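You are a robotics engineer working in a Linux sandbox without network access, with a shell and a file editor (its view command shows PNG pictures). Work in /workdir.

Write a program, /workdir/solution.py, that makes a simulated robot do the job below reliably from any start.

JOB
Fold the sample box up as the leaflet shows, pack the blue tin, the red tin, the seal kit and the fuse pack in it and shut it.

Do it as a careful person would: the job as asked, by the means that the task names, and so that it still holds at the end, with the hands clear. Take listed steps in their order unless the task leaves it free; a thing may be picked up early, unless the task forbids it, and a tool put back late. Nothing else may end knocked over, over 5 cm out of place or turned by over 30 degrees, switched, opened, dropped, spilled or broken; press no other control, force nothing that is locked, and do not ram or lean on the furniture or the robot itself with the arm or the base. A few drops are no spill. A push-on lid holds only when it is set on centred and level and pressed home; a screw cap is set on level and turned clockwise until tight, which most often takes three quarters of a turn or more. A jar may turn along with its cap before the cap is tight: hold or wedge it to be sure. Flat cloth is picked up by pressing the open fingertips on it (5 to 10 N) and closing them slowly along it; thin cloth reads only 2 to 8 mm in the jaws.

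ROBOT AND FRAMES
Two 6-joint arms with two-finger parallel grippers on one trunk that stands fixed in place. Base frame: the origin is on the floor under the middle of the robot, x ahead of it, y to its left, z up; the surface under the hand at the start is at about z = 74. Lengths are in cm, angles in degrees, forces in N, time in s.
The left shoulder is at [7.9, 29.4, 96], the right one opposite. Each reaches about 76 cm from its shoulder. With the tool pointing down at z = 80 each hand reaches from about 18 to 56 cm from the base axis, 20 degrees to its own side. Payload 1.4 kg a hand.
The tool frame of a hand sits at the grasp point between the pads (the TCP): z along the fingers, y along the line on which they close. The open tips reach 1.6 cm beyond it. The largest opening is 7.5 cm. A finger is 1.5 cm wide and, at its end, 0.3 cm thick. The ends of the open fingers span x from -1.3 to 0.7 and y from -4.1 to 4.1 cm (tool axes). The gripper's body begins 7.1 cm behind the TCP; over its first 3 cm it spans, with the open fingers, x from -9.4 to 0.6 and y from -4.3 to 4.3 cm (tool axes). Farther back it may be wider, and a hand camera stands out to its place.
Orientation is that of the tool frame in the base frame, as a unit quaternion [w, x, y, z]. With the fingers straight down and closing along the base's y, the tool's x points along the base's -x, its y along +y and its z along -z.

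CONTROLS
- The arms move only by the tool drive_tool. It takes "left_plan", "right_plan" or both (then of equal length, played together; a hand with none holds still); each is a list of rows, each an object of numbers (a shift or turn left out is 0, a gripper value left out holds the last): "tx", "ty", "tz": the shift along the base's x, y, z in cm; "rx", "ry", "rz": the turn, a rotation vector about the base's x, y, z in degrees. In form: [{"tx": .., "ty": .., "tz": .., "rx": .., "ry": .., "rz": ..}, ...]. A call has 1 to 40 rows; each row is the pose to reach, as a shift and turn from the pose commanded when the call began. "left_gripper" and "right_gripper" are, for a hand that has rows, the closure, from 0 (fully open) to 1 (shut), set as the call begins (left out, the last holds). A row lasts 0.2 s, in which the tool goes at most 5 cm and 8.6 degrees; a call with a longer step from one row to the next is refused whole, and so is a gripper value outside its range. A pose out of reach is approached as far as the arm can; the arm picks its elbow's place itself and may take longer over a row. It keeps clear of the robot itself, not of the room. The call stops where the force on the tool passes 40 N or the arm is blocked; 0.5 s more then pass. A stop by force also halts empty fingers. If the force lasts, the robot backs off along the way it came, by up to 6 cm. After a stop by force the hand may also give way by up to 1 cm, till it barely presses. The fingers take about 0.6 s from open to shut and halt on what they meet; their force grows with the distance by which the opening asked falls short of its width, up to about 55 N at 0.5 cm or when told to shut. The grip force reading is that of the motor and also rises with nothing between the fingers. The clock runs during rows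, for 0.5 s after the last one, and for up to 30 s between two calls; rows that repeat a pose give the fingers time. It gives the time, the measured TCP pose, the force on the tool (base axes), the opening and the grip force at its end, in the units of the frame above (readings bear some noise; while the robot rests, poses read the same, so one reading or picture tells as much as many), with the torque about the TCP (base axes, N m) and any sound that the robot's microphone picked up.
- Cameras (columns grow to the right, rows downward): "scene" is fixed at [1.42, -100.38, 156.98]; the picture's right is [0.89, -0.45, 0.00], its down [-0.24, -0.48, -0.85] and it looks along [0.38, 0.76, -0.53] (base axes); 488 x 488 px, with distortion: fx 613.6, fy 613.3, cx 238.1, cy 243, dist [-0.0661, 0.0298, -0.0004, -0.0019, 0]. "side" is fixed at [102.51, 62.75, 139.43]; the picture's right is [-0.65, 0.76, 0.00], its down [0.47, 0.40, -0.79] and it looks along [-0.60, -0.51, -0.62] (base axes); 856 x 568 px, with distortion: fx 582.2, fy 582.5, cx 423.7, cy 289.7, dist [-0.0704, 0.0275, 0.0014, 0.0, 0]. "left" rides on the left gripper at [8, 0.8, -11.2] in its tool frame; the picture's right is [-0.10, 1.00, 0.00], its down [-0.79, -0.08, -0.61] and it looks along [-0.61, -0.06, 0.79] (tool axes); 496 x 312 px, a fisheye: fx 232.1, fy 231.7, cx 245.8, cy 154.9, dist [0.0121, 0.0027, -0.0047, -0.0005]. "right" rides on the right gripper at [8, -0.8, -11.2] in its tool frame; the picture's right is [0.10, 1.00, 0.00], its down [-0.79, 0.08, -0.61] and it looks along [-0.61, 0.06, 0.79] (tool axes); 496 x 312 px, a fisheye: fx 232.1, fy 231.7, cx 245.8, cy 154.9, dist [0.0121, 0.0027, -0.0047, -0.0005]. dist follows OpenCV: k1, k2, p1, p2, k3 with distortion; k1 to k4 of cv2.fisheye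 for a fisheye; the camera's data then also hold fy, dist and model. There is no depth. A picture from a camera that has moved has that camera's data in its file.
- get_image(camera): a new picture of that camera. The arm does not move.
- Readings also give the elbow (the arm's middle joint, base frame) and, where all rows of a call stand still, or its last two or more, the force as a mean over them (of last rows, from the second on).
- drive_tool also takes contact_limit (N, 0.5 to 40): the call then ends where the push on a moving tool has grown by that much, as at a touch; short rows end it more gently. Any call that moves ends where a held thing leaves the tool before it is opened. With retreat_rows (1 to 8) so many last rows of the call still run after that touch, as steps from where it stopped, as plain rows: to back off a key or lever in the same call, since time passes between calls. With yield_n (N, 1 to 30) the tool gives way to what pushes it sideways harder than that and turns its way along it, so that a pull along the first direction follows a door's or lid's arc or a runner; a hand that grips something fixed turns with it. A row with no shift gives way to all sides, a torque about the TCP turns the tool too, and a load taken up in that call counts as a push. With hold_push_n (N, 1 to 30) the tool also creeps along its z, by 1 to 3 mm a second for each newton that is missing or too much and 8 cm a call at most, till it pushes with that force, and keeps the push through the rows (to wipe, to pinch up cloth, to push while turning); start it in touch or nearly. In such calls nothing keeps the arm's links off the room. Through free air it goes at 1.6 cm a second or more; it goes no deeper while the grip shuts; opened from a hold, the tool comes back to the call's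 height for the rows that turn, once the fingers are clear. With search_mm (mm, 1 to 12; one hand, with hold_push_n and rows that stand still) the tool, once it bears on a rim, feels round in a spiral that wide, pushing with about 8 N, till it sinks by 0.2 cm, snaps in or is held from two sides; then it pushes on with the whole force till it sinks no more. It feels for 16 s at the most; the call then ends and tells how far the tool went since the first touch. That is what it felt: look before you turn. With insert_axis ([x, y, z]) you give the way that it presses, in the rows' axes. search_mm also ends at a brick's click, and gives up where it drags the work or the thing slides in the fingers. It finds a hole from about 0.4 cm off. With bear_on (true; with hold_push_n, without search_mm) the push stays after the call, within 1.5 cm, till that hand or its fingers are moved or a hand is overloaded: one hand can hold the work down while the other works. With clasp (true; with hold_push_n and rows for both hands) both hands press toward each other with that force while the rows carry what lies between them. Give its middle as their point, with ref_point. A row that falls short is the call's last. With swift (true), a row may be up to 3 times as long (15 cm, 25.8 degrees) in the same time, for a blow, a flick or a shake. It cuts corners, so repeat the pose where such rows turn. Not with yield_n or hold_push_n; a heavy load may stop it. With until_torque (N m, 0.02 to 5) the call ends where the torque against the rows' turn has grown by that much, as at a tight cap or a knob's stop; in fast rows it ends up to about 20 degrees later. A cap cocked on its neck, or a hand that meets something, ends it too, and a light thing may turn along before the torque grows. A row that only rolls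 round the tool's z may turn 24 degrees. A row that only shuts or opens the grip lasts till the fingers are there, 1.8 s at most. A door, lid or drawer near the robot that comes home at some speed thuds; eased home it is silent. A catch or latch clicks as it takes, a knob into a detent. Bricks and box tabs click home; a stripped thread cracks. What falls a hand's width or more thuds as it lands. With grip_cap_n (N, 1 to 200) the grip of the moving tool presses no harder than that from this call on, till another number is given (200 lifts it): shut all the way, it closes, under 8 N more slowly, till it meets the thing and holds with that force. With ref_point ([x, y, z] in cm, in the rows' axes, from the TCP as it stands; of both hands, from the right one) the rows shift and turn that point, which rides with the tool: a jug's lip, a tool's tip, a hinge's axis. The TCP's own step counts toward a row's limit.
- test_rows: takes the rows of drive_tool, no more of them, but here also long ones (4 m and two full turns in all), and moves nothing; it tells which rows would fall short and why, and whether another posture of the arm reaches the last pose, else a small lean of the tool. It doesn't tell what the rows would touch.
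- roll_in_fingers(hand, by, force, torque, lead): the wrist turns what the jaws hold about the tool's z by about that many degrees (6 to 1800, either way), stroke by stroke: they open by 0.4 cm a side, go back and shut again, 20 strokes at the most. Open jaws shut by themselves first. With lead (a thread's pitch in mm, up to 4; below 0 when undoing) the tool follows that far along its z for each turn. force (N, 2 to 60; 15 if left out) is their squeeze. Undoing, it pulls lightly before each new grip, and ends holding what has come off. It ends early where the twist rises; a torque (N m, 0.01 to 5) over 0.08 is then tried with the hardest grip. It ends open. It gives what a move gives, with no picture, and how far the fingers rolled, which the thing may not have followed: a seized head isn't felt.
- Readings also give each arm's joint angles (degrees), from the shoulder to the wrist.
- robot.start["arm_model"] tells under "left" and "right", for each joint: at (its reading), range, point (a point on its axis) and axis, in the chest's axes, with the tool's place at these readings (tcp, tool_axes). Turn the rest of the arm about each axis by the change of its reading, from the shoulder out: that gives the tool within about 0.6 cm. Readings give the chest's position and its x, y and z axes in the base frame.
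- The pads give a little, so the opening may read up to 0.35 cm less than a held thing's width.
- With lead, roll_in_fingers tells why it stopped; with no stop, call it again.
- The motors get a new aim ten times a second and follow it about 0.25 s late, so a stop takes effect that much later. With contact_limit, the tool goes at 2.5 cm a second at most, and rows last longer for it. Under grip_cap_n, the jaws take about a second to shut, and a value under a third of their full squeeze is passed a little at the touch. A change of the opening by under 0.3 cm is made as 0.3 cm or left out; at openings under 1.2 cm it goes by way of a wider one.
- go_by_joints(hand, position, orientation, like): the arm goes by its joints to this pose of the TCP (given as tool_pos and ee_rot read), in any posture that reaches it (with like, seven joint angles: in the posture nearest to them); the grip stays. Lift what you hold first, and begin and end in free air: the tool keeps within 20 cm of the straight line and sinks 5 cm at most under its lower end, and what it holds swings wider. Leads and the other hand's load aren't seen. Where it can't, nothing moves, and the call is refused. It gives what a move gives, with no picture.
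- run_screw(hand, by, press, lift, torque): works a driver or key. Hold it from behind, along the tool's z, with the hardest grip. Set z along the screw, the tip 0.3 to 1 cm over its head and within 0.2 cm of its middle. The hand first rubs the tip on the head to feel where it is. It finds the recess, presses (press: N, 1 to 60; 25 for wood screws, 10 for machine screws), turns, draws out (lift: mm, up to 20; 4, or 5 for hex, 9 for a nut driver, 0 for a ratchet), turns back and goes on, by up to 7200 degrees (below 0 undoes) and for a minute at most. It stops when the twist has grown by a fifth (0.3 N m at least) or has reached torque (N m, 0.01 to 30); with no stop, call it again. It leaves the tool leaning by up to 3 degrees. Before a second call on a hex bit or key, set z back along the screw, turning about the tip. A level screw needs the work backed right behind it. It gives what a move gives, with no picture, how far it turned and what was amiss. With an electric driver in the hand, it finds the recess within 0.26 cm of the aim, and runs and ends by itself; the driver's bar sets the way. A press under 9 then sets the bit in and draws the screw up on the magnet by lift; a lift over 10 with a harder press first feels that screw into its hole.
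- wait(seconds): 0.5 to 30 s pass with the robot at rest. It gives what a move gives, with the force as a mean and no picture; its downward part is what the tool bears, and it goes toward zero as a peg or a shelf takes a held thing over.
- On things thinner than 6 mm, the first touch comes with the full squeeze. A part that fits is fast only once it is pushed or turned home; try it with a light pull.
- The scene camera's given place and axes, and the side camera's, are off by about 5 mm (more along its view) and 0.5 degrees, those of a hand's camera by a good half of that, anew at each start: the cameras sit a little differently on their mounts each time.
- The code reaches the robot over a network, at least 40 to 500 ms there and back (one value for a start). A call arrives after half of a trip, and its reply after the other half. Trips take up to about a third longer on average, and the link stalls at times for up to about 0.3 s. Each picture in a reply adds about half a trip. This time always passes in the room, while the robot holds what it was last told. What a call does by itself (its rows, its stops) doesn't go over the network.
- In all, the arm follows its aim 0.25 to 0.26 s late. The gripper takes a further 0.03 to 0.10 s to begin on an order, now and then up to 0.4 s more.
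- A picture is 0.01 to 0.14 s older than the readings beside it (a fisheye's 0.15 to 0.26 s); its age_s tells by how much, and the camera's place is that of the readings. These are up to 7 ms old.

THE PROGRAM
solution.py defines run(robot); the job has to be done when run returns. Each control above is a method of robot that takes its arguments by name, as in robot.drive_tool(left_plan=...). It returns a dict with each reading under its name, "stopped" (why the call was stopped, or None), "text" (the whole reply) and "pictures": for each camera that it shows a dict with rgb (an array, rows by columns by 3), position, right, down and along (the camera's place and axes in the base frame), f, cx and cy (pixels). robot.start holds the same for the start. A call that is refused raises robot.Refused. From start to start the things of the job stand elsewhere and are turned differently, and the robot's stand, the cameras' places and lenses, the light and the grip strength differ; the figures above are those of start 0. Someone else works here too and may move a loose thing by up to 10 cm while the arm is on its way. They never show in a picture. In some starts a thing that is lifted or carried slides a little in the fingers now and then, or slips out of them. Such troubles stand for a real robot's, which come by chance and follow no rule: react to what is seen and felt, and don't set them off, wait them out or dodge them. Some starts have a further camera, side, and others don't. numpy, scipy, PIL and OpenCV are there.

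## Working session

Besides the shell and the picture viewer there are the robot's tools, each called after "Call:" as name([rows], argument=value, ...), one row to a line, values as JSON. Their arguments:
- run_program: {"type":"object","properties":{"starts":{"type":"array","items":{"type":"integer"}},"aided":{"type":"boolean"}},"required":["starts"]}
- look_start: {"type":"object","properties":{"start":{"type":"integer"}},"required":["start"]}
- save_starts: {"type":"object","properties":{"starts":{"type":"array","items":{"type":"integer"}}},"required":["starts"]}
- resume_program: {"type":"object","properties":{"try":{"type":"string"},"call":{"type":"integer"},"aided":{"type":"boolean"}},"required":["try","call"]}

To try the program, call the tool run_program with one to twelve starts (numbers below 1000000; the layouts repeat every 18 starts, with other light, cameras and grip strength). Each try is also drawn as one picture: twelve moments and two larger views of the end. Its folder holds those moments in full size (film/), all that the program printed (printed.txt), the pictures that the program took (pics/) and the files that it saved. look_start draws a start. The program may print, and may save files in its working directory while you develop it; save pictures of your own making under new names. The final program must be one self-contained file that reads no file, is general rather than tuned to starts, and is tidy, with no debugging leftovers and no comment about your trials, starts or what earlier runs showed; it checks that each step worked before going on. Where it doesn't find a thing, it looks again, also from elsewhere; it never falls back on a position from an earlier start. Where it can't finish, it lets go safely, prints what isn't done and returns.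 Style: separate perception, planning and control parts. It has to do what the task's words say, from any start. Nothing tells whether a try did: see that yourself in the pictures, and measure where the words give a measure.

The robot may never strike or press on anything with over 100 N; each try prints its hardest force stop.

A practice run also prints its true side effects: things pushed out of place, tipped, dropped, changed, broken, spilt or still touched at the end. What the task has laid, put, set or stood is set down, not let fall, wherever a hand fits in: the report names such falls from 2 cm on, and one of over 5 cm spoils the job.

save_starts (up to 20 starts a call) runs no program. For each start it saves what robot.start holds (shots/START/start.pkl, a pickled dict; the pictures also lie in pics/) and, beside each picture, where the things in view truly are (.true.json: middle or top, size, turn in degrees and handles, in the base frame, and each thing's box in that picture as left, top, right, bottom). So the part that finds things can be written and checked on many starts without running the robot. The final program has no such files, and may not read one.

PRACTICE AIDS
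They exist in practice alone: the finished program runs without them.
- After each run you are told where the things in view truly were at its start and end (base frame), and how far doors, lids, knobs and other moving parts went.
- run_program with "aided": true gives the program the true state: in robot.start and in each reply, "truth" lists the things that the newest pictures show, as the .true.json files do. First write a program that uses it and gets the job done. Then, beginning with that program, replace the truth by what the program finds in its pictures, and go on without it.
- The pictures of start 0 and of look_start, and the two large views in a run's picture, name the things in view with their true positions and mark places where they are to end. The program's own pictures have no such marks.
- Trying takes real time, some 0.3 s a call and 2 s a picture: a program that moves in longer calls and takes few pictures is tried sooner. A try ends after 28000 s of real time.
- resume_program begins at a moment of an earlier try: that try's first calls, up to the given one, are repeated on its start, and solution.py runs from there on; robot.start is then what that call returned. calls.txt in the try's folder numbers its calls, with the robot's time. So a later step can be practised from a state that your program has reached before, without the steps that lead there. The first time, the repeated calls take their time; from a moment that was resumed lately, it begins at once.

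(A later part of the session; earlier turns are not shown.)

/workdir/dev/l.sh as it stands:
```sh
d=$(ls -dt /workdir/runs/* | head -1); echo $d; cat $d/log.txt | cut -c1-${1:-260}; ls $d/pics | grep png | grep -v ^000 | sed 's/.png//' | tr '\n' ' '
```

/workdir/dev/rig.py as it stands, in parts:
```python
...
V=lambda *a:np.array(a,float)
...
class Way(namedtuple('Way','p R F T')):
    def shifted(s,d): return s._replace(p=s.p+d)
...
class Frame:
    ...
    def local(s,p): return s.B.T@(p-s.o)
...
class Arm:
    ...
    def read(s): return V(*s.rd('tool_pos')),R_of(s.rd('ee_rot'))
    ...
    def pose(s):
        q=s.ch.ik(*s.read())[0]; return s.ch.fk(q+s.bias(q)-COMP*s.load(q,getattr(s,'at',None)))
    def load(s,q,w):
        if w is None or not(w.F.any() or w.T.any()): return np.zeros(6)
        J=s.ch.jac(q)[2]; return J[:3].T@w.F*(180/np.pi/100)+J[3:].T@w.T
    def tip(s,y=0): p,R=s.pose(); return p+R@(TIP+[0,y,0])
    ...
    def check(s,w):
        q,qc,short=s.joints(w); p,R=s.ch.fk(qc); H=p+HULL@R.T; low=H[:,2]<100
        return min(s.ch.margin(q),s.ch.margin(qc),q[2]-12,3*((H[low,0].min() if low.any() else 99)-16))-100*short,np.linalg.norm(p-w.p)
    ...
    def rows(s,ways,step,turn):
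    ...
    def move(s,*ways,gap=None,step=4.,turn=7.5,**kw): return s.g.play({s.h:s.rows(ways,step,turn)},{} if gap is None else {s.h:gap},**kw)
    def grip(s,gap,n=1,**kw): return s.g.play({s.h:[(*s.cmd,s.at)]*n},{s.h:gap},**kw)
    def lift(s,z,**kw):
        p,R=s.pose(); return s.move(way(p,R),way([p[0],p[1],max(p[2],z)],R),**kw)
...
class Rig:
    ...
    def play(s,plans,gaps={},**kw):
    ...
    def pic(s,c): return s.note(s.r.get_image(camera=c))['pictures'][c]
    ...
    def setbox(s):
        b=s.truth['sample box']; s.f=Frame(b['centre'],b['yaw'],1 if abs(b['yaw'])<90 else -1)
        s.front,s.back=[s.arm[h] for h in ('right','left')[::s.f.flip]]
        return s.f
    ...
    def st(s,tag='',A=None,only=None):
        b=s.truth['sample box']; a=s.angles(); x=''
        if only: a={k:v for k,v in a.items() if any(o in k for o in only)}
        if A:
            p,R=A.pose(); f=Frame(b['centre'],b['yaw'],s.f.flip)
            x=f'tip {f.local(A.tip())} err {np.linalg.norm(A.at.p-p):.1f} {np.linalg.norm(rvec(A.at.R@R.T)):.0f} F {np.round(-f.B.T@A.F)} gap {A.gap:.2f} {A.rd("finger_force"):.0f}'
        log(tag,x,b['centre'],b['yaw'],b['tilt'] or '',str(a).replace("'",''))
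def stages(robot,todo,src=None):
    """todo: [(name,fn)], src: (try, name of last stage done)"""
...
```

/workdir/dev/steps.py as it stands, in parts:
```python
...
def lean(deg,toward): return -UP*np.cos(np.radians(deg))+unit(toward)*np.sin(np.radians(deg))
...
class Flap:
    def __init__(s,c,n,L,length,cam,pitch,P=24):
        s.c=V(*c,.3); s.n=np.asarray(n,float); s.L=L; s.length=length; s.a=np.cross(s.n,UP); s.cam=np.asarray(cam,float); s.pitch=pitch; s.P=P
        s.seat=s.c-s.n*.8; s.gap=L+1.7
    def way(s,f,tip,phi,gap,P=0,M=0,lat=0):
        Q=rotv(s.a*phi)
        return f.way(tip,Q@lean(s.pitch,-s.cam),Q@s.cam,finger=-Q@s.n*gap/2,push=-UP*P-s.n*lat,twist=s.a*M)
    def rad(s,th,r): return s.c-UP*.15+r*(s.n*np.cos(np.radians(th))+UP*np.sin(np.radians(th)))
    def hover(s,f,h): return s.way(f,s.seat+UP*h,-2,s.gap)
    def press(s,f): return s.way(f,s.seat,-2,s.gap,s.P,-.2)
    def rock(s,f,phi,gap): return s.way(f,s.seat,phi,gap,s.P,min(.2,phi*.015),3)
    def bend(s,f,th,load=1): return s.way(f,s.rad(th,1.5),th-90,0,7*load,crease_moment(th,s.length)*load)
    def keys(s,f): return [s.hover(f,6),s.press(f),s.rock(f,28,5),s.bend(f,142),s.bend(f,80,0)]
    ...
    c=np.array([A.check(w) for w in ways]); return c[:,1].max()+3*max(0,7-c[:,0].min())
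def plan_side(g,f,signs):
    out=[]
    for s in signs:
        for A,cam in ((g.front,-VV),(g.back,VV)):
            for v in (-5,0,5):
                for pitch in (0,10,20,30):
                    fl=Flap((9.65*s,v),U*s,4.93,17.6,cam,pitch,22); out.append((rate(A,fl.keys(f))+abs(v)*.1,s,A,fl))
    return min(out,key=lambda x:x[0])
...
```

Call:
resume_program(try="016_start6", call=19, aided=true)

```text
start 6: the program ran to its end; ended at 47 s after 5 calls; force stops 0; side effects: sample box is still touched; picture: runs/020_start6/film.png
truly, at the start (base frame, cm): sample box middle [39.1, -6.4, 74.1], turned 10.0 degrees; blue tin middle [49.8, -34.0, 74.9], turned -15.0 degrees; sample box inside top [39.0, -6.2, 74.3], turned 10.0 degrees; red tin middle [41.3, -41.3, 74.9], turned -170.0 degrees; seal kit middle [56.4, 25.5, 74.9], turned 14.0 degrees; fuse pack middle [43.1, 35.6, 74.9], turned 116.0 degrees; sample box inner wall middle [41.9, -23.3, 74.1], turned to 0.0 degrees (shut 90.0, open 0.0); sample box back wall middle [37.1, 5.1, 74.1], turned to -0.0 degrees (shut 90.0, open 0.0); sample box lid middle [35.3, 16.0, 74.1], turned to 0.0 degrees (shut 90.0, open 0.0); sample box wall top middle [41.4, -20.6, 74.1], turned to -0.0 degrees (shut 90.0, open 0.0); sample box left lid wing middle [24.3, 14.5, 74.1], turned to 0.0 degrees (shut 90.0, open 0.0); sample box front wall middle [41.0, -17.9, 74.1], turned to -0.0 degrees (shut 90.0, open 0.0); sample box left back ear middle [25.2, 3.0, 74.1], turned to 0.0 degrees (shut 90.0, open 0.0); sample box left front ear middle [29.1, -20.0, 74.1], turned to -0.0 degrees (shut 90.0, open 0.0); sample box right lid wing middle [46.2, 18.2, 74.1], turned to 0.0 degrees (shut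 90.0, open 0.0); sample box lid flap middle [33.5, 26.5, 74.1], turned to 0.0 degrees (shut 90.0, open 0.0)
truly, at the end (base frame, cm): sample box middle [39.1, -6.4, 74.1], turned 10.0 degrees; blue tin middle [49.8, -34.0, 74.9], turned -15.0 degrees; sample box inside top [39.0, -6.2, 74.3], turned 10.0 degrees; red tin middle [41.3, -41.3, 74.9], turned -170.0 degrees; seal kit middle [56.4, 25.5, 74.9], turned 14.0 degrees; fuse pack middle [43.1, 35.6, 74.9], turned 116.0 degrees; sample box back wall middle [37.1, 5.1, 74.1], turned to 0.0 degrees (shut 90.0, open 0.0); sample box right front ear middle [52.9, -16.0, 74.2], turned to -0.0 degrees (shut 90.0, open 0.0); sample box right side middle [51.0, -4.4, 74.2], turned to 0.0 degrees (shut 90.0, open 0.0); sample box right back ear middle [49.1, 7.0, 74.2], turned to 0.0 degrees (shut 90.0, open 0.0); sample box left back ear middle [25.2, 3.0, 74.2], turned to 0.0 degrees (shut 90.0, open 0.0); sample box left side middle [27.1, -8.4, 74.2], turned to 0.0 degrees (shut 90.0, open 0.0); sample box lid middle [35.3, 16.0, 74.1], turned to -0.0 degrees (shut 90.0, open 0.0); sample box front wall middle [41.0, -17.9, 74.2], turned to -0.0 degrees (shut 90.0, open 0.0); sample box right lid wing middle [46.2, 18.2, 74.1], turned to 0.0 degrees (shut 90.0, open 0.0); sample box wall top middle [41.4, -20.6, 74.2], turned to -0.0 degrees (shut 90.0, open 0.0)
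truly, parts that move: sample box inner wall turns from 90 (shut) to 0 (open) degrees: 0 at the start, 0 to 0 on the way, 0 at the end; sample box back wall turns from 90 (shut) to 0 (open) degrees: -0 at the start, -0 to -0 on the way, 0 at the end; sample box lid turns from 90 (shut) to 0 (open) degrees: 0 at the start, 0 to 0 on the way, -0 at the end; sample box wall top turns from 90 (shut) to 0 (open) degrees: -0 at the start, -0 to -0 on the way, -0 at the end; sample box left lid wing turns from 90 (shut) to 0 (open) degrees: 0 at the start, 0 to 0 on the way, 0 at the end; sample box front wall turns from 90 (shut) to 0 (open) degrees: -0 at the start, -0 to -0 on the way, -0 at the end; sample box left back ear turns from 90 (shut) to 0 (open) degrees: 0 at the start, 0 to 0 on the way, 0 at the end; sample box left front ear turns from 90 (shut) to 0 (open) degrees: -0 at the start, -0 to -0 on the way, -0 at the end
```

```bash
cd /workdir; sh dev/l.sh 200
```

```text
/workdir/runs/020_start6
== t
hold tip [1.07 6.65 0.6 ] err 0.7 1 F [ -1.   1. -20.] gap 0.00 38 [39.1, -6.4, 74.1] 10.0  {}
REACH right [55.97 -7.32 83.85] (array([ 23.97,  74.65,  16.02,  83.06,  72.93, -74.84]), array([ 23.97,  74.65,  16.02,  83.06,  72.93, -74.84]), np.float64(2.2017196985033927))
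  TEXT 46.2 ['right SHORT: row 14 (row 14: joint 4 at its end (1 is at the shoulder); short by 3.0 cm and 7.0 degrees)']
STOP  [39.1, -6.4, 74.1] 10.0  {}
031_side 032_scene 
```

```bash
cd /workdir; cat > solution.py <<'E'
import sys; sys.path.insert(0,'/workdir/dev')
from steps import *
def t(g,s=-1):
    f=g.setbox(); A,H=g.front,g.back; only=['side']
    n=U*s; c=V(9.65*s,-4,.15)
    hw=lambda z,P,lat=0: f.way(V(0,6,z),lean(20,-VV),VV,push=V(lat*s,0,-P))
    def pw(th,r,N,T=0,P=0,dz=0):
        d=n*np.cos(np.radians(th))+UP*np.sin(np.radians(th)); e=UP*np.cos(np.radians(th))-n*np.sin(np.radians(th))
        return f.way(c+d*r+n*.3+UP*dz,lean(15,VV),-VV,push=-n*N+e*T-UP*P)
    H.move(hw(8,0),gap=0); H.move(hw(1,0),hw(.3,18),step=2); g.st('hold',H,only)
    A.move(pw(0,5.9,0,dz=8),gap=0); A.move(pw(0,5.9,0,dz=1),pw(0,5.9,0,P=3,dz=-.15),step=2); g.st('down',A,only)
    A.move(pw(0,4.93,3,P=3,dz=-.15),step=1.5); g.st('touch',A,only)
    g.play({A.h:A.rows([pw(0,4.93,13,P=2,dz=-.15)],2,5),H.h:H.rows([hw(.3,18,5)],2,5)}); g.st('push',A,only)
    for th in (0,10,20,30,45,60):
        A.move(pw(th,4.93,13*np.cos(np.radians(th*1.2)),T=2,dz=-.15),step=1.5); g.st(th,A,only)
    g.pic('side')
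    for th in (80,100,120,135,145):
        A.move(pw(th,4,0,T=9),step=1.5); g.st(th,A,only)
    g.pic('side')
    A.move(pw(90,4,0),pw(60,5,0),step=2); g.st('back',A,only)
def run(robot):
    stages(robot,[('t',t)],('016_start6','cal'))
E
```

```text
(no output)
```

Call:
resume_program(try="016_start6", call=19, aided=true)

```text
start 6: the program ran to its end; ended at 55 s after 10 calls; force stops 0; side effects: sample box is still touched; picture: runs/021_start6/film.png
truly, at the start (base frame, cm): sample box middle [39.1, -6.4, 74.1], turned 10.0 degrees; blue tin middle [49.8, -34.0, 74.9], turned -15.0 degrees; sample box inside top [39.0, -6.2, 74.3], turned 10.0 degrees; red tin middle [41.3, -41.3, 74.9], turned -170.0 degrees; seal kit middle [56.4, 25.5, 74.9], turned 14.0 degrees; fuse pack middle [43.1, 35.6, 74.9], turned 116.0 degrees; sample box inner wall middle [41.9, -23.3, 74.1], turned to 0.0 degrees (shut 90.0, open 0.0); sample box back wall middle [37.1, 5.1, 74.1], turned to -0.0 degrees (shut 90.0, open 0.0); sample box lid middle [35.3, 16.0, 74.1], turned to 0.0 degrees (shut 90.0, open 0.0); sample box wall top middle [41.4, -20.6, 74.1], turned to -0.0 degrees (shut 90.0, open 0.0); sample box left lid wing middle [24.3, 14.5, 74.1], turned to 0.0 degrees (shut 90.0, open 0.0); sample box front wall middle [41.0, -17.9, 74.1], turned to -0.0 degrees (shut 90.0, open 0.0); sample box left back ear middle [25.2, 3.0, 74.1], turned to 0.0 degrees (shut 90.0, open 0.0); sample box left front ear middle [29.1, -20.0, 74.1], turned to -0.0 degrees (shut 90.0, open 0.0); sample box right lid wing middle [46.2, 18.2, 74.1], turned to 0.0 degrees (shut 90.0, open 0.0); sample box lid flap middle [33.5, 26.5, 74.1], turned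 to 0.0 degrees (shut 90.0, open 0.0)
truly, at the end (base frame, cm): sample box middle [40.6, -5.8, 74.1], turned 17.0 degrees; blue tin middle [49.8, -34.0, 74.9], turned -15.0 degrees; sample box inside top [40.5, -5.7, 74.3], turned 17.0 degrees; red tin middle [41.3, -41.3, 74.9], turned -170.0 degrees; seal kit middle [56.4, 25.5, 74.9], turned 14.0 degrees; fuse pack middle [43.1, 35.6, 74.9], turned 116.0 degrees; sample box back wall middle [37.2, 5.3, 74.1], turned to 0.0 degrees (shut 90.0, open 0.0); sample box left side middle [29.0, -9.3, 74.1], turned to 0.0 degrees (shut 90.0, open 0.0); sample box left back ear middle [25.6, 1.8, 74.2], turned to 0.2 degrees (shut 90.0, open 0.0); sample box front wall middle [43.9, -17.0, 74.2], turned to 0.1 degrees (shut 90.0, open 0.0); sample box right back ear middle [48.8, 8.8, 74.2], turned to 0.0 degrees (shut 90.0, open 0.0); sample box left front ear middle [32.4, -20.6, 74.2], turned to 0.2 degrees (shut 90.0, open 0.0); sample box right side middle [52.2, -2.3, 74.2], turned to 0.1 degrees (shut 90.0, open 0.0); sample box wall top middle [44.7, -19.6, 74.2], turned to -0.0 degrees (shut 90.0, open 0.0); sample box lid middle [34.0, 15.9, 74.2], turned to -0.0 degrees (shut 90.0, open 0.0); sample box inner wall middle [45.5, -22.2, 74.2], turned to -0.0 degrees (shut 90.0, open 0.0)
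truly, parts that move: sample box inner wall turns from 90 (shut) to 0 (open) degrees: 0 at the start, 0 to 0 on the way, -0 at the end; sample box back wall turns from 90 (shut) to 0 (open) degrees: -0 at the start, -0 to -0 on the way, 0 at the end; sample box lid turns from 90 (shut) to 0 (open) degrees: 0 at the start, 0 to 0 on the way, -0 at the end; sample box wall top turns from 90 (shut) to 0 (open) degrees: -0 at the start, -0 to -0 on the way, -0 at the end; sample box left lid wing turns from 90 (shut) to 0 (open) degrees: 0 at the start, 0 to 0 on the way, 0 at the end; sample box front wall turns from 90 (shut) to 0 (open) degrees: -0 at the start, -0 to 0.1 on the way, 0.1 at the end; sample box left back ear turns from 90 (shut) to 0 (open) degrees: 0 at the start, 0 to 0.2 on the way, 0.2 at the end; sample box left front ear turns from 90 (shut) to 0 (open) degrees: -0 at the start, -0 to 0.2 on the way, 0.2 at the end
```

```bash
cd /workdir; sh dev/l.sh 200
```

```text
/workdir/runs/021_start6
== t
hold tip [-0.    6.55  0.59] err 0.6 1 F [  3.  -4. -22.] gap 0.00 38 [39.1, -6.4, 74.1] 10.0  {}
down tip [-15.89  -4.26   0.29] err 0.4 1 F [ -1.  -0. -10.] gap 0.00 44 [39.1, -6.4, 74.1] 10.0  {}
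touch tip [-15.89  -4.52   0.26] err 1.1 2 F [10.  2. -8.] gap 0.00 44 [39.1, -6.4, 74.1] 10.0  {}
push tip [-5.92 -0.65  3.8 ] err 11.0 22 F [-3. -3.  3.] gap 0.00 45 [40.6, -5.8, 74.1] 17.0  {}
0 tip [-5.56 -0.66  4.23] err 11.5 24 F [-3. -2.  0.] gap 0.00 45 [40.6, -5.8, 74.1] 17.0  {}
  TEXT 53.7 ['right SHORT: row 1 (row 1: the arm would meet the other arm; short by 0.9 cm and 0.0 degrees)']
STOP  [40.6, -5.8, 74.1] 17.0  {}
037_side 038_scene 
```

```bash
cd /workdir; python - <<'E'
import re
s=open('dev/steps.py').read()
s=s.replace("s.seat=s.c-s.n*.8; s.gap=L+1.7","s.seat=s.c-s.n*1.7; s.gap=min(7.5,L+2.6)")
open('dev/steps.py','w').write(s)
E
cat > solution.py <<'E'
import sys; sys.path.insert(0,'/workdir/dev')
from steps import *
def bite(g,A,fl,phi,only,cap=12,first=False):
    f=g.setbox()
    if first: A.move(fl.hover(f,8),gap=fl.gap)
    A.move(fl.hover(f,1.2),gap=fl.gap)
    A.move(fl.hover(f,0),fl.press(f),step=1.5); g.st('down',A,only)
    A.grip(fl.L-1.3,grip_cap_n=cap); g.st('squeeze',A,only)
    A.move(*[fl.rock(f,p,A.gap-.015*p) for p in np.linspace(0,phi,5)[1:]],gap=fl.L-1.3,step=4,turn=8); g.st(phi,A,only)
    return f
def t(g,s=-1):
    A=g.front; fl=Flap((9.65*s,-3),U*s,4.93,17.6,-VV,15,26); only=['side']
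    for k,phi in enumerate((24,30,30)):
        f=bite(g,A,fl,phi,only,first=k==0)
        A.move(fl.way(f,fl.seat,10,fl.gap,3),gap=fl.gap); g.st('open',A,only)
def run(robot):
    stages(robot,[('t',t)],('016_start6','cal'))
E
```

```text
(no output)
```

Call:
resume_program(try="016_start6", call=19, aided=true)

```text
start 6: the program ran to its end; ended at 45 s after 5 calls; force stops 0; side effects: sample box is still touched; picture: runs/022_start6/film.png
truly, at the start (base frame, cm): sample box middle [39.1, -6.4, 74.1], turned 10.0 degrees; blue tin middle [49.8, -34.0, 74.9], turned -15.0 degrees; sample box inside top [39.0, -6.2, 74.3], turned 10.0 degrees; red tin middle [41.3, -41.3, 74.9], turned -170.0 degrees; seal kit middle [56.4, 25.5, 74.9], turned 14.0 degrees; fuse pack middle [43.1, 35.6, 74.9], turned 116.0 degrees; sample box inner wall middle [41.9, -23.3, 74.1], turned to 0.0 degrees (shut 90.0, open 0.0); sample box back wall middle [37.1, 5.1, 74.1], turned to -0.0 degrees (shut 90.0, open 0.0); sample box lid middle [35.3, 16.0, 74.1], turned to 0.0 degrees (shut 90.0, open 0.0); sample box wall top middle [41.4, -20.6, 74.1], turned to -0.0 degrees (shut 90.0, open 0.0); sample box left lid wing middle [24.3, 14.5, 74.1], turned to 0.0 degrees (shut 90.0, open 0.0); sample box front wall middle [41.0, -17.9, 74.1], turned to -0.0 degrees (shut 90.0, open 0.0); sample box left back ear middle [25.2, 3.0, 74.1], turned to 0.0 degrees (shut 90.0, open 0.0); sample box left front ear middle [29.1, -20.0, 74.1], turned to -0.0 degrees (shut 90.0, open 0.0); sample box right lid wing middle [46.2, 18.2, 74.1], turned to 0.0 degrees (shut 90.0, open 0.0); sample box lid flap middle [33.5, 26.5, 74.1], turned to 0.0 degrees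 (shut 90.0, open 0.0)
truly, at the end (base frame, cm): sample box middle [39.1, -6.4, 74.1], turned 10.0 degrees; blue tin middle [49.8, -34.0, 74.9], turned -15.0 degrees; sample box inside top [39.0, -6.2, 74.3], turned 10.0 degrees; red tin middle [41.3, -41.3, 74.9], turned -170.0 degrees; seal kit middle [56.4, 25.5, 74.9], turned 14.0 degrees; fuse pack middle [43.1, 35.6, 74.9], turned 116.0 degrees; sample box left side middle [27.1, -8.4, 74.1], turned to 0.0 degrees (shut 90.0, open 0.0); sample box left front ear middle [29.1, -20.0, 74.1], turned to 0.0 degrees (shut 90.0, open 0.0); sample box front wall middle [41.0, -17.9, 74.2], turned to 0.0 degrees (shut 90.0, open 0.0); sample box left back ear middle [25.2, 3.0, 74.1], turned to 0.0 degrees (shut 90.0, open 0.0); sample box wall top middle [41.4, -20.6, 74.2], turned to -0.0 degrees (shut 90.0, open 0.0); sample box inner wall middle [41.9, -23.3, 74.2], turned to -0.0 degrees (shut 90.0, open 0.0); sample box back wall middle [37.1, 5.1, 74.1], turned to 0.0 degrees (shut 90.0, open 0.0); sample box lid flap middle [33.5, 26.5, 74.2], turned to -0.0 degrees (shut 90.0, open 0.0); sample box right side middle [51.0, -4.4, 74.2], turned to -0.0 degrees (shut 90.0, open 0.0); sample box right front ear middle [52.9, -16.0, 74.2], turned to -0.0 degrees (shut 90.0, open 0.0)
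truly, parts that move: sample box inner wall turns from 90 (shut) to 0 (open) degrees: 0 at the start, 0 to 0 on the way, -0 at the end; sample box back wall turns from 90 (shut) to 0 (open) degrees: -0 at the start, -0 to -0 on the way, 0 at the end; sample box lid turns from 90 (shut) to 0 (open) degrees: 0 at the start, 0 to 0 on the way, 0 at the end; sample box wall top turns from 90 (shut) to 0 (open) degrees: -0 at the start, -0 to -0 on the way, -0 at the end; sample box left lid wing turns from 90 (shut) to 0 (open) degrees: 0 at the start, 0 to 0 on the way, 0 at the end; sample box front wall turns from 90 (shut) to 0 (open) degrees: -0 at the start, -0 to -0 on the way, 0 at the end; sample box left back ear turns from 90 (shut) to 0 (open) degrees: 0 at the start, 0 to 0 on the way, 0 at the end; sample box left front ear turns from 90 (shut) to 0 (open) degrees: -0 at the start, -0 to -0 on the way, 0 at the end
```

```bash
cd /workdir; sh dev/l.sh 200
```

```text
/workdir/runs/022_start6
== t
REACH right [ 28.01 -11.23  75.87] (array([ 40.6 ,  21.25, 136.78,  11.94,  75.45, -57.98]), array([ 40.6 ,  26.73, 140.42,  18.34,  72.56, -56.57]), 0)
  TEXT 43.9 ["right SHORT: row 7 (row 7: the arm would meet the robot's body; short by 1.0 cm and 2.0 degrees)"]
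STOP  [39.0, -6.4, 74.1] 10.0  {}
030_side 031_scene 
```

```bash
cd /workdir; python - <<'E'
s=open('dev/steps.py').read()
s=s.replace("s.gap,s.P,-.2)","s.gap,s.P,-.2,.18*s.P)").replace("min(.2,phi*.015),3)","min(.2,phi*.015),.18*s.P)")
open('dev/steps.py','w').write(s)
E
mkdir -p /tmp/w; cat > /tmp/w/a.py <<'E'
import sys; sys.path.insert(0,'/workdir/dev')
from steps import *
g=pickle.load(open('/workdir/runs/016_start6/cal.pkl','rb')); A=g.front
for cx in (37,39,42,45):
  f=Frame((cx,-6.4),10,1)
  for v in (-5,3):
    for pitch in (0,15,30):
        fl=Flap((-9.65,v),-U,4.93,17.6,-VV,pitch,26); print(cx,v,pitch,[tuple(np.round(A.check(w)).astype(int).tolist()) for w in fl.keys(f)])
E
cd /tmp/w; python a.py
```

```text
37 -5 0 [(8, 1), (6, 4), (31, 10), (-8, 3), (10, 1)]
37 -5 15 [(9, 1), (3, 5), (37, 8), (-2, 2), (11, 1)]
37 -5 30 [(11, 1), (2, 6), (41, 8), (3, 2), (12, 1)]
37 3 0 [(4, 1), (2, 4), (26, 10), (-37, 3), (6, 0)]
37 3 15 [(5, 1), (-1, 6), (35, 8), (-7, 2), (8, 1)]
37 3 30 [(7, 1), (-4, 9), (33, 7), (5, 2), (8, 1)]
39 -5 0 [(14, 1), (11, 4), (28, 10), (-15, 3), (16, 1)]
39 -5 15 [(15, 1), (9, 5), (34, 8), (-8, 2), (18, 1)]
39 -5 30 [(17, 1), (7, 6), (38, 8), (-3, 2), (18, 1)]
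39 3 0 [(10, 1), (8, 5), (22, 10), (-190, 3), (12, 0)]
39 3 15 [(12, 1), (5, 6), (33, 8), (-16, 3), (14, 1)]
39 3 30 [(13, 1), (2, 9), (39, 7), (-1, 2), (14, 1)]
42 -5 0 [(23, 1), (19, 5), (23, 10), (-112, 3), (26, 1)]
42 -5 15 [(25, 1), (17, 5), (28, 9), (-23, 3), (27, 1)]
42 -5 30 [(26, 1), (16, 6), (32, 8), (-13, 2), (27, 1)]
42 3 0 [(19, 1), (16, 5), (17, 10), (-426, 4), (22, 0)]
42 3 15 [(21, 1), (13, 6), (27, 9), (-220, 3), (23, 1)]
42 3 30 [(22, 1), (10, 9), (37, 8), (-16, 2), (23, 1)]
45 -5 0 [(32, 1), (27, 5), (17, 10), (-375, 4), (35, 0)]
45 -5 15 [(34, 1), (25, 6), (22, 9), (-271, 3), (36, 1)]
45 -5 30 [(35, 1), (25, 7), (26, 9), (-135, 2), (36, 1)]
45 3 0 [(29, 0), (24, 6), (9, 11), (-668, 6), (31, 0)]
45 3 15 [(30, 1), (21, 7), (21, 9), (-481, 4), (32, 1)]
45 3 30 [(31, 1), (19, 9), (30, 9), (-253, 3), (32, 1)]
```

```bash
cd /workdir; sed -i 's/Flap((9.65\*s,-3)/Flap((9.65*s,-5)/' solution.py
```

```text
(no output)
```

Call:
resume_program(try="016_start6", call=19, aided=true)

```text
start 6: the program ran to its end; ended at 78 s after 16 calls; force stops 0; side effects: sample box is still touched; picture: runs/023_start6/film.png
truly, at the start (base frame, cm): sample box middle [39.1, -6.4, 74.1], turned 10.0 degrees; blue tin middle [49.8, -34.0, 74.9], turned -15.0 degrees; sample box inside top [39.0, -6.2, 74.3], turned 10.0 degrees; red tin middle [41.3, -41.3, 74.9], turned -170.0 degrees; seal kit middle [56.4, 25.5, 74.9], turned 14.0 degrees; fuse pack middle [43.1, 35.6, 74.9], turned 116.0 degrees; sample box inner wall middle [41.9, -23.3, 74.1], turned to 0.0 degrees (shut 90.0, open 0.0); sample box back wall middle [37.1, 5.1, 74.1], turned to -0.0 degrees (shut 90.0, open 0.0); sample box lid middle [35.3, 16.0, 74.1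], turned to 0.0 degrees (shut 90.0, open 0.0); sample box wall top middle [41.4, -20.6, 74.1], turned to -0.0 degrees (shut 90.0, open 0.0); sample box left lid wing middle [24.3, 14.5, 74.1], turned to 0.0 degrees (shut 90.0, open 0.0); sample box front wall middle [41.0, -17.9, 74.1], turned to -0.0 degrees (shut 90.0, open 0.0); sample box left back ear middle [25.2, 3.0, 74.1], turned to 0.0 degrees (shut 90.0, open 0.0); sample box left front ear middle [29.1, -20.0, 74.1], turned to -0.0 degrees (shut 90.0, open 0.0); sample box right lid wing middle [46.2, 18.2, 74.1], turned to 0.0 degrees (shut 90.0, open 0.0); sample box lid flap middle [33.5, 26.5, 74.1], turned to 0.0 degrees (shut 90.0, open 0.0)
truly, at the end (base frame, cm): sample box middle [38.8, -6.5, 74.1], turned 9.0 degrees; blue tin middle [49.8, -34.0, 74.9], turned -15.0 degrees; sample box inside top [38.7, -6.3, 74.3], turned 9.0 degrees; red tin middle [41.3, -41.3, 74.9], turned -170.0 degrees; seal kit middle [56.4, 25.5, 74.9], turned 14.0 degrees; fuse pack middle [43.1, 35.6, 74.9], turned 116.0 degrees; sample box left side middle [27.2, -8.4, 75.5], turned to 33.3 degrees (shut 90.0, open 0.0); sample box left front ear middle [29.1, -20.0, 75.5], turned to 0.0 degrees (shut 90.0, open 0.0); sample box front wall middle [40.6, -18.0, 74.2], turned to 0.1 degrees (shut 90.0, open 0.0); sample box wall top middle [41.0, -20.7, 74.2], turned to -0.0 degrees (shut 90.0, open 0.0); sample box inner wall middle [41.5, -23.4, 74.2], turned to -0.0 degrees (shut 90.0, open 0.0); sample box left back ear middle [25.4, 3.1, 75.5], turned to 0.0 degrees (shut 90.0, open 0.0); sample box back wall middle [36.9, 5.0, 74.2], turned to 0.0 degrees (shut 90.0, open 0.0); sample box lid flap middle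 [33.5, 26.5, 74.2], turned to 0.0 degrees (shut 90.0, open 0.0); sample box right side middle [50.7, -4.6, 74.2], turned to 0.0 degrees (shut 90.0, open 0.0); sample box right front ear middle [52.6, -16.2, 74.2], turned to 0.0 degrees (shut 90.0, open 0.0)
truly, parts that move: sample box inner wall turns from 90 (shut) to 0 (open) degrees: 0 at the start, 0 to 0 on the way, -0 at the end; sample box back wall turns from 90 (shut) to 0 (open) degrees: -0 at the start, -0 to -0 on the way, 0 at the end; sample box lid turns from 90 (shut) to 0 (open) degrees: 0 at the start, 0 to 0 on the way, 0 at the end; sample box wall top turns from 90 (shut) to 0 (open) degrees: -0 at the start, -0 to -0 on the way, -0 at the end; sample box left lid wing turns from 90 (shut) to 0 (open) degrees: 0 at the start, 0 to 0 on the way, 0 at the end; sample box front wall turns from 90 (shut) to 0 (open) degrees: -0 at the start, -0 to 0.1 on the way, 0.1 at the end; sample box left back ear turns from 90 (shut) to 0 (open) degrees: 0 at the start, 0 to 0 on the way, 0 at the end; sample box left front ear turns from 90 (shut) to 0 (open) degrees: -0 at the start, -0 to -0 on the way, 0 at the end
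ckpt t 35
```

```bash
cd /workdir; sh dev/l.sh 200
```

```text
/workdir/runs/023_start6
== t
down tip [-11.43  -5.09   0.39] err 0.3 1 F [  5.   0. -27.] gap 7.46 0 [39.1, -6.4, 74.1] 10.0  {}
squeeze tip [-11.07  -5.33   0.33] err 0.5 1 F [  5.   0. -27.] gap 6.59 12 [39.0, -6.4, 74.1] 9.0  {}
24 tip [-11.12  -5.91   1.68] err 0.8 2 F [  8.   1. -27.] gap 6.26 9 [39.0, -6.4, 74.1] 9.0  {-side: 36}
open tip [-11.48  -5.32   1.19] err 0.3 1 F [-4. -0. -4.] gap 7.50 0 [39.0, -6.4, 74.1] 9.0  {-side: 13}
down tip [-11.7   -5.11   0.24] err 0.1 0 F [  8.  -1. -26.] gap 7.46 0 [39.0, -6.4, 74.1] 9.0  {-side: 13}
squeeze tip [-11.02  -4.97   0.35] err 0.6 1 F [  5.  -0. -26.] gap 6.28 14 [38.9, -6.5, 74.1] 9.0  {-side: 13}
30 tip [-11.03  -5.69   1.89] err 1.0 2 F [  9.   3. -27.] gap 5.54 9 [38.9, -6.5, 74.1] 9.0  {-side: 57}
open tip [-11.68  -4.96   1.17] err 0.3 1 F [-4.  0. -5.] gap 7.48 0 [38.9, -6.5, 74.1] 9.0  {-side: 26}
down tip [-11.62  -5.02   0.36] err 0.2 0 F [  8.   0. -26.] gap 7.46 0 [38.9, -6.5, 74.1] 9.0  {-side: 26}
squeeze tip [-10.82  -5.03   0.42] err 0.7 1 F [  2.   0. -26.] gap 5.88 7 [38.7, -6.5, 74.1] 9.0  {-side: 25}
30 tip [-10.85  -5.75   1.74] err 0.9 2 F [ 10.   2. -26.] gap 4.89 8 [38.8, -6.5, 74.1] 9.0  {-side: 71}
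open tip [-11.75  -5.07   1.22] err 0.3 1 F [-3. -1. -4.] gap 7.46 0 [38.8, -6.5, 74.1] 9.0  {-side: 33}
ckpt t 35 t 77.8ls: cannot access '/workdir/runs/023_start6/pics': No such file or directory
```

```bash
cd /workdir; python - <<'E'
s=open('dev/steps.py').read()
s=s[:s.index('def plan_side')]
s+='''
def bite(g,A,fl,phi,only,cap=12,first=False):
    f=g.setbox()
    if first: A.move(fl.hover(f,8),gap=fl.gap)
    A.move(fl.hover(f,1.2),gap=fl.gap)
    A.move(fl.hover(f,0),fl.press(f),step=1.5)
    A.grip(fl.L-1.3,grip_cap_n=cap); g.st('squeeze',A,only)
    A.move(*[fl.rock(f,p,A.gap-.015*p) for p in np.linspace(0,phi,5)[1:]],gap=fl.L-2.3,step=4,turn=8.4); g.st(phi,A,only)
    return f
def prise(g,A,fl,only,phis=(28,32,30)):
    for k,phi in enumerate(phis):
        if k: A.move(fl.way(f,fl.seat,10,fl.gap,3),gap=fl.gap); g.st('open',A,only)
        f=bite(g,A,fl,phi,only,first=k==0)
    A.move(fl.way(f,fl.rad(90,1.2)-fl.n*.5,20,1,6,.4),gap=0,grip_cap_n=40); g.st('pinch',A,only)
    A.move(fl.bend(f,100,.6),step=1.5); g.st('up',A,only)
def brake(g,A,fl,only,top=142):
    f=g.setbox()
    A.move(fl.bend(f,120),fl.bend(f,top),step=1.5,turn=4); g.st(top,A,only)
    A.move(fl.bend(f,110,.5),fl.bend(f,88,0),step=1.5); g.st('back',A,only)
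def slide(g,A,xy,yaw):
    f=g.setbox(); w=A.at; to=Frame(xy,yaw if f.flip>0 else 180+yaw,f.flip); Q=to.B@f.B.T
    A.move(Way(to.o+Q@(w.p-f.o),Q@w.R,Q@w.F,Q@w.T),step=1.5,turn=3); g.st('slid',A)
def release(g,A,z=84):
    A.grip(2.5); A.lift(z); g.st('free',A)
def side1(g):
    A=g.front; fl=Flap((-9.65,-5),-U,4.93,17.6,-VV,15,26); only=['side']
    prise(g,A,fl,only); slide(g,A,(37.5,-7),-8); brake(g,A,fl,only); slide(g,A,(33,-8),-3); release(g,A)
def side2(g):
    A=g.front; fl=Flap((9.65,-5),U,4.93,17.6,-VV,10,26); only=['side']
    prise(g,A,fl,only); brake(g,A,fl,only); slide(g,A,(37,-3),0); release(g,A)
'''
open('dev/steps.py','w').write(s)
E
cat > solution.py <<'E'
import sys; sys.path.insert(0,'/workdir/dev')
from steps import *
def run(robot):
    stages(robot,[('side1',side1),('side2',side2)],('016_start6','cal'))
E
```

```text
(no output)
```

Call:
resume_program(try="016_start6", call=19, aided=true)

```text
start 6: the program ran to its end; ended at 79 s after 18 calls; force stops 1, the hardest at 40 N; side effects: sample box left side is still touched; picture: runs/024_start6/film.png
truly, at the start (base frame, cm): sample box middle [39.1, -6.4, 74.1], turned 10.0 degrees; blue tin middle [49.8, -34.0, 74.9], turned -15.0 degrees; sample box inside top [39.0, -6.2, 74.3], turned 10.0 degrees; red tin middle [41.3, -41.3, 74.9], turned -170.0 degrees; seal kit middle [56.4, 25.5, 74.9], turned 14.0 degrees; fuse pack middle [43.1, 35.6, 74.9], turned 116.0 degrees; sample box inner wall middle [41.9, -23.3, 74.1], turned to 0.0 degrees (shut 90.0, open 0.0); sample box back wall middle [37.1, 5.1, 74.1], turned to -0.0 degrees (shut 90.0, open 0.0); sample box lid middle [35.3, 16.0, 74.1], turned to 0.0 degrees (shut 90.0, open 0.0); sample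 box wall top middle [41.4, -20.6, 74.1], turned to -0.0 degrees (shut 90.0, open 0.0); sample box left lid wing middle [24.3, 14.5, 74.1], turned to 0.0 degrees (shut 90.0, open 0.0); sample box front wall middle [41.0, -17.9, 74.1], turned to -0.0 degrees (shut 90.0, open 0.0); sample box left back ear middle [25.2, 3.0, 74.1], turned to 0.0 degrees (shut 90.0, open 0.0); sample box left front ear middle [29.1, -20.0, 74.1], turned to -0.0 degrees (shut 90.0, open 0.0); sample box right lid wing middle [46.2, 18.2, 74.1], turned to 0.0 degrees (shut 90.0, open 0.0); sample box lid flap middle [33.5, 26.5, 74.1], turned to 0.0 degrees (shut 90.0, open 0.0)
truly, at the end (base frame, cm): sample box middle [40.2, -6.3, 74.1], turned 9.0 degrees; blue tin middle [49.8, -34.0, 74.9], turned -15.0 degrees; sample box inside top [40.1, -6.1, 74.3], turned 9.0 degrees; red tin middle [41.3, -41.3, 74.9], turned -170.0 degrees; seal kit middle [56.4, 25.5, 74.9], turned 14.0 degrees; fuse pack middle [43.1, 35.6, 74.9], turned 116.0 degrees; sample box left side middle [29.2, -8.0, 76.2], turned to 55.9 degrees (shut 90.0, open 0.0); sample box left front ear middle [31.0, -19.6, 76.2], turned to 0.0 degrees (shut 90.0, open 0.0); sample box front wall middle [41.9, -17.8, 74.2], turned to 0.3 degrees (shut 90.0, open 0.0); sample box wall top middle [42.3, -20.5, 74.2], turned to -0.0 degrees (shut 90.0, open 0.0); sample box inner wall middle [42.8, -23.2, 74.2], turned to -0.0 degrees (shut 90.0, open 0.0); sample box left back ear middle [27.5, 3.5, 76.2], turned to 0.0 degrees (shut 90.0, open 0.0); sample box back wall middle [38.4, 5.2, 74.1], turned to -0.0 degrees (shut 90.0, open 0.0); sample box right side middle [52.1, -4.4, 74.2], turned to 0.3 degrees (shut 90.0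, open 0.0); sample box right front ear middle [53.9, -16.0, 74.2], turned to 0.0 degrees (shut 90.0, open 0.0); sample box lid flap middle [35.1, 26.7, 74.2], turned to 0.0 degrees (shut 90.0, open 0.0)
truly, parts that move: sample box inner wall turns from 90 (shut) to 0 (open) degrees: 0 at the start, 0 to 0 on the way, -0 at the end; sample box back wall turns from 90 (shut) to 0 (open) degrees: -0 at the start, -0 to 0.1 on the way, -0 at the end; sample box lid turns from 90 (shut) to 0 (open) degrees: 0 at the start, 0 to 0 on the way, 0 at the end; sample box wall top turns from 90 (shut) to 0 (open) degrees: -0 at the start, -0 to -0 on the way, -0 at the end; sample box left lid wing turns from 90 (shut) to 0 (open) degrees: 0 at the start, 0 to 0 on the way, 0 at the end; sample box front wall turns from 90 (shut) to 0 (open) degrees: -0 at the start, -0 to 0.3 on the way, 0.3 at the end; sample box left back ear turns from 90 (shut) to 0 (open) degrees: 0 at the start, 0 to 0 on the way, 0 at the end; sample box left front ear turns from 90 (shut) to 0 (open) degrees: -0 at the start, -0 to -0 on the way, 0 at the end
```

```bash
cd /workdir; sh dev/l.sh 200
```

```text
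/workdir/runs/024_start6
== side1
squeeze tip [-10.95  -5.29   0.36] err 0.6 1 F [  3.   0. -26.] gap 6.57 14 [39.0, -6.4, 74.1] 9.0  {}
28 tip [-10.26  -5.85   1.46] err 0.7 2 F [  2.   1. -22.] gap 4.37 0 [39.0, -6.4, 74.1] 9.0  {-side: 10}
open tip [-11.44  -5.34   1.21] err 0.3 1 F [-3. -1. -4.] gap 7.50 0 [39.0, -6.4, 74.1] 9.0  {-side: 10}
squeeze tip [-11.1   -4.88   0.37] err 0.5 1 F [  4.   2. -26.] gap 6.32 11 [38.9, -6.5, 74.1] 9.0  {-side: 10}
32 tip [-11.13  -5.77   2.03] err 1.0 3 F [ 12.   2. -27.] gap 5.46 9 [38.9, -6.4, 74.1] 9.0  {-side: 56}
open tip [-11.93  -5.04   1.2 ] err 0.4 1 F [-4. -1. -3.] gap 7.48 0 [38.9, -6.4, 74.1] 9.0  {-side: 25}
squeeze tip [-10.95  -4.88   0.39] err 0.6 1 F [  2.   1. -26.] gap 5.86 12 [38.8, -6.5, 74.1] 9.0  {-side: 25}
30 tip [-10.89  -5.63   1.74] err 1.0 2 F [  9.   2. -26.] gap 4.89 9 [38.8, -6.5, 74.1] 9.0  {-side: 70}
  TEXT 77.7 ['stopped in row 2 (right hand): the force on the tool passed its limit at 40 N (the readings are from after the stop); the commanded pose is now the measured one']
STOP  [39.7, -6.5, 74.3] 9.0 1 {-side: 57}
048_side 049_scene 
```

```bash
cd /workdir; python - <<'E'
s=open('dev/steps.py').read()
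s=s.replace("phis=(28,32,30)","phis=(24,32,30)")
s=s.replace("""    A.move(fl.way(f,fl.rad(90,1.2)-fl.n*.5,20,1,6,.4),gap=0,grip_cap_n=40); g.st('pinch',A,only)
""","""    A.move(fl.way(f,fl.c-fl.n*1.2,22,4,10,.3),gap=0,step=1.5); g.st('ease',A,only)
    A.move(fl.bend(f,105,.8),step=1,gap=0,grip_cap_n=22); g.st('pinch',A,only)
    A.grip(0,grip_cap_n=45)
""")
open('dev/steps.py','w').write(s)
E
```

```text
(no output)
```

Call:
resume_program(try="016_start6", call=19, aided=true)

```text
start 6: the program ran to its end; ended at 109 s after 32 calls; force stops 0; side effects: none; picture: runs/025_start6/film.png
truly, at the start (base frame, cm): sample box middle [39.1, -6.4, 74.1], turned 10.0 degrees; blue tin middle [49.8, -34.0, 74.9], turned -15.0 degrees; sample box inside top [39.0, -6.2, 74.3], turned 10.0 degrees; red tin middle [41.3, -41.3, 74.9], turned -170.0 degrees; seal kit middle [56.4, 25.5, 74.9], turned 14.0 degrees; fuse pack middle [43.1, 35.6, 74.9], turned 116.0 degrees; sample box inner wall middle [41.9, -23.3, 74.1], turned to 0.0 degrees (shut 90.0, open 0.0); sample box back wall middle [37.1, 5.1, 74.1], turned to -0.0 degrees (shut 90.0, open 0.0); sample box lid middle [35.3, 16.0, 74.1], turned to 0.0 degrees (shut 90.0, open 0.0); sample box wall top middle [41.4, -20.6, 74.1], turned to -0.0 degrees (shut 90.0, open 0.0); sample box left lid wing middle [24.3, 14.5, 74.1], turned to 0.0 degrees (shut 90.0, open 0.0); sample box front wall middle [41.0, -17.9, 74.1], turned to -0.0 degrees (shut 90.0, open 0.0); sample box left back ear middle [25.2, 3.0, 74.1], turned to 0.0 degrees (shut 90.0, open 0.0); sample box left front ear middle [29.1, -20.0, 74.1], turned to -0.0 degrees (shut 90.0, open 0.0); sample box right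 lid wing middle [46.2, 18.2, 74.1], turned to 0.0 degrees (shut 90.0, open 0.0); sample box lid flap middle [33.5, 26.5, 74.1], turned to 0.0 degrees (shut 90.0, open 0.0)
truly, at the end (base frame, cm): sample box middle [36.8, -6.5, 74.1], turned -1.0 degrees; blue tin middle [49.8, -34.0, 74.9], turned -15.0 degrees; sample box inside top [36.8, -6.3, 74.3], turned -1.0 degrees; red tin middle [41.3, -41.3, 74.9], turned -170.0 degrees; seal kit middle [56.4, 25.5, 74.9], turned 14.0 degrees; fuse pack middle [43.1, 35.6, 74.9], turned 116.0 degrees; sample box right side middle [48.9, -6.8, 74.6], turned to 11.3 degrees (shut 90.0, open 0.0); sample box right front ear middle [48.6, -18.5, 74.7], turned to 1.2 degrees (shut 90.0, open 0.0); sample box front wall middle [36.6, -18.1, 74.2], turned to 0.7 degrees (shut 90.0, open 0.0); sample box wall top middle [36.5, -20.9, 74.2], turned to 0.1 degrees (shut 90.0, open 0.0); sample box right back ear middle [49.2, 4.8, 74.6], turned to 0.0 degrees (shut 90.0, open 0.0); sample box inner wall middle [36.4, -23.6, 74.3], turned to 0.0 degrees (shut 90.0, open 0.0); sample box back wall middle [37.1, 5.1, 74.1], turned to 0.0 degrees (shut 90.0, open 0.0); sample box left side middle [26.2, -6.2, 76.4], turned to 65.9 degrees (shut 90.0, open 0.0); sample box left front ear middle [25.9, -18.0, 76.4], turned to -0.5 degrees (shut 90.0, open 0.0); sample box lid flap middle [37.6, 26.9, 74.2], turned to 0.2 degrees (shut 90.0, open 0.0)
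truly, parts that move: sample box inner wall turns from 90 (shut) to 0 (open) degrees: 0 at the start, 0 to 0 on the way, 0 at the end; sample box back wall turns from 90 (shut) to 0 (open) degrees: -0 at the start, -2 to 0.2 on the way, 0 at the end; sample box lid turns from 90 (shut) to 0 (open) degrees: 0 at the start, 0 to 0 on the way, 0 at the end; sample box wall top turns from 90 (shut) to 0 (open) degrees: -0 at the start, -0 to 0.1 on the way, 0.1 at the end; sample box left lid wing turns from 90 (shut) to 0 (open) degrees: 0 at the start, 0 to 0 on the way, 0 at the end; sample box front wall turns from 90 (shut) to 0 (open) degrees: -0 at the start, -0 to 2.4 on the way, 0.7 at the end; sample box left back ear turns from 90 (shut) to 0 (open) degrees: 0 at the start, -4.6 to 0 on the way, -0.9 at the end; sample box left front ear turns from 90 (shut) to 0 (open) degrees: -0 at the start, -4.6 to -0 on the way, -0.5 at the end
ckpt side1 44
```

```bash
cd /workdir; sh dev/l.sh 200
```

```text
/workdir/runs/025_start6
== side1
squeeze tip [-10.99  -5.29   0.35] err 0.5 1 F [  3.   0. -26.] gap 6.57 10 [39.0, -6.4, 74.1] 9.0  {}
24 tip [-11.09  -5.91   1.7 ] err 0.8 2 F [  8.   0. -25.] gap 6.24 10 [39.0, -6.4, 74.1] 9.0  {-side: 37}
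open tip [-11.46  -5.29   1.16] err 0.2 1 F [-4.  1. -4.] gap 7.50 0 [39.0, -6.4, 74.1] 9.0  {-side: 13}
squeeze tip [-11.04  -4.94   0.38] err 0.6 1 F [  3.   0. -27.] gap 6.30 9 [38.9, -6.5, 74.1] 9.0  {-side: 13}
32 tip [-11.01  -5.67   1.99] err 1.0 2 F [  9.   4. -27.] gap 5.52 9 [38.9, -6.5, 74.1] 9.0  {-side: 60}
open tip [-11.67  -4.96   1.18] err 0.2 1 F [-4. -1. -4.] gap 7.48 0 [38.9, -6.5, 74.1] 9.0  {-side: 26}
squeeze tip [-10.88  -5.04   0.4 ] err 0.6 1 F [  2.   0. -26.] gap 5.69 11 [38.7, -6.5, 74.1] 9.0  {-side: 26}
30 tip [-10.83  -5.81   1.73] err 1.1 2 F [  7.   1. -25.] gap 4.75 9 [38.7, -6.5, 74.1] 9.0  {-side: 71}
ease tip [-11.58  -5.17   1.2 ] err 0.5 2 F [-6.  1. -8.] gap 3.97 11 [39.5, -6.2, 74.1] 10.0  {-side: 57}
pinch tip [-11.44  -5.29   1.5 ] err 1.4 4 F [-2. -1. -4.] gap 3.32 10 [39.5, -6.2, 74.1] 10.0  {-side: 57}
up tip [-9.06 -4.97  2.5 ] err 0.9 0 F [ -4.  -1. -11.] gap 0.21 58 [38.8, -6.4, 74.2] 9.0  {-side: 101}
slid tip [-9.47 -4.89  2.6 ] err 1.5 2 F [ -1.   3. -11.] gap 0.21 58 [38.7, -7.1, 74.2] -7.0  {-side: 99}
142 tip [-8.28 -5.46  1.19] err 0.3 1 F [ 7.  5. -9.] gap 0.23 58 [38.8, -6.7, 74.1] -7.0  {-side: 140}
back tip [-9.44 -5.1   2.81] err 1.4 2 F [  0.  -4. -11.] gap 0.21 58 [37.9, -6.7, 74.2] -8.0 1 {-side: 91}
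REACH right [ 23.91 -12.82  77.35] (array([ 44.37,  10.64, 146.69,   8.28,  78.68, -42.24]), array([ 44.37,  10.64, 146.69,   8.28,  78.68, -42.24]), 0)
slid tip [-10.11  -5.09   3.08] err 3.3 6 F [-2. -4. -8.] gap 0.21 58 [36.7, -6.3, 74.5] -2.0 2 {back: -2, front: 2, -bear: -1, -side: 84, +fear: 2}
free tip [-11.43  -6.65   7.98] err 0.4 1 F [ 2. -1.  5.] gap 2.52 0 [36.4, -6.4, 74.2] -2.0  {front: 1, -bear: -1, -side: 66, +fear: 1}
ckpt side1 44 t 93.2
== side2
squeeze tip [11.21 -4.79 -0.12] err 0.4 1 F [ -1.   0. -25.] gap 6.15 12 [36.7, -6.5, 74.1] -2.0  {-side: 66}
  TEXT 107.7 ['stopped in row 4 (right hand): the arm was blocked (hand on something outside); the commanded pose is now the measured one']
STOP  [36.8, -6.5, 74.1] -2.0  {front: 1, -side: 66, +fear: 1, +side: 11}
067_side 068_scene 
```

```bash
cd /workdir; python - <<'E'
s=open('dev/steps.py').read()
s=s.replace("s.rad(th,1.5),th-90","s.rad(th,s.r),th-90").replace("s.P=P\n","s.P=P; s.r=2.2\n")
s=s.replace("""    A.move(fl.bend(f,105,.8),step=1,gap=0,grip_cap_n=22); g.st('pinch',A,only)
    A.grip(0,grip_cap_n=45)
    A.move(fl.bend(f,100,.6),step=1.5); g.st('up',A,only)
""","""    A.move(fl.bend(f,105,.8),step=1,gap=0,grip_cap_n=22); g.st('pinch',A,only)
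    A.grip(0,grip_cap_n=45)
    A.move(fl.bend(f,100,.6),step=1.5); g.st('up',A,only); fl.r=np.linalg.norm((g.setbox().local(A.tip())-fl.c)[[0,2]] if fl.n[0] else (g.f.local(A.tip())-fl.c)[1:])
""")
s=s.replace("A.move(Way(to.o+Q@(w.p-f.o),Q@w.R,Q@w.F,Q@w.T),step=1.5,turn=3)","w=way(*A.pose()).shifted(UP*.4); A.move(w,way(to.o+Q@(w.p-f.o),Q@w.R),step=1.5,turn=3)")
s=s.replace("slide(g,A,(33,-8),-3)","slide(g,A,(34,-9),-3)").replace("-VV,10,26)","-VV,5,24)").replace("Flap((9.65,-5)","Flap((9.65,-6)")
open('dev/steps.py','w').write(s)
E
```

```text
(no output)
```

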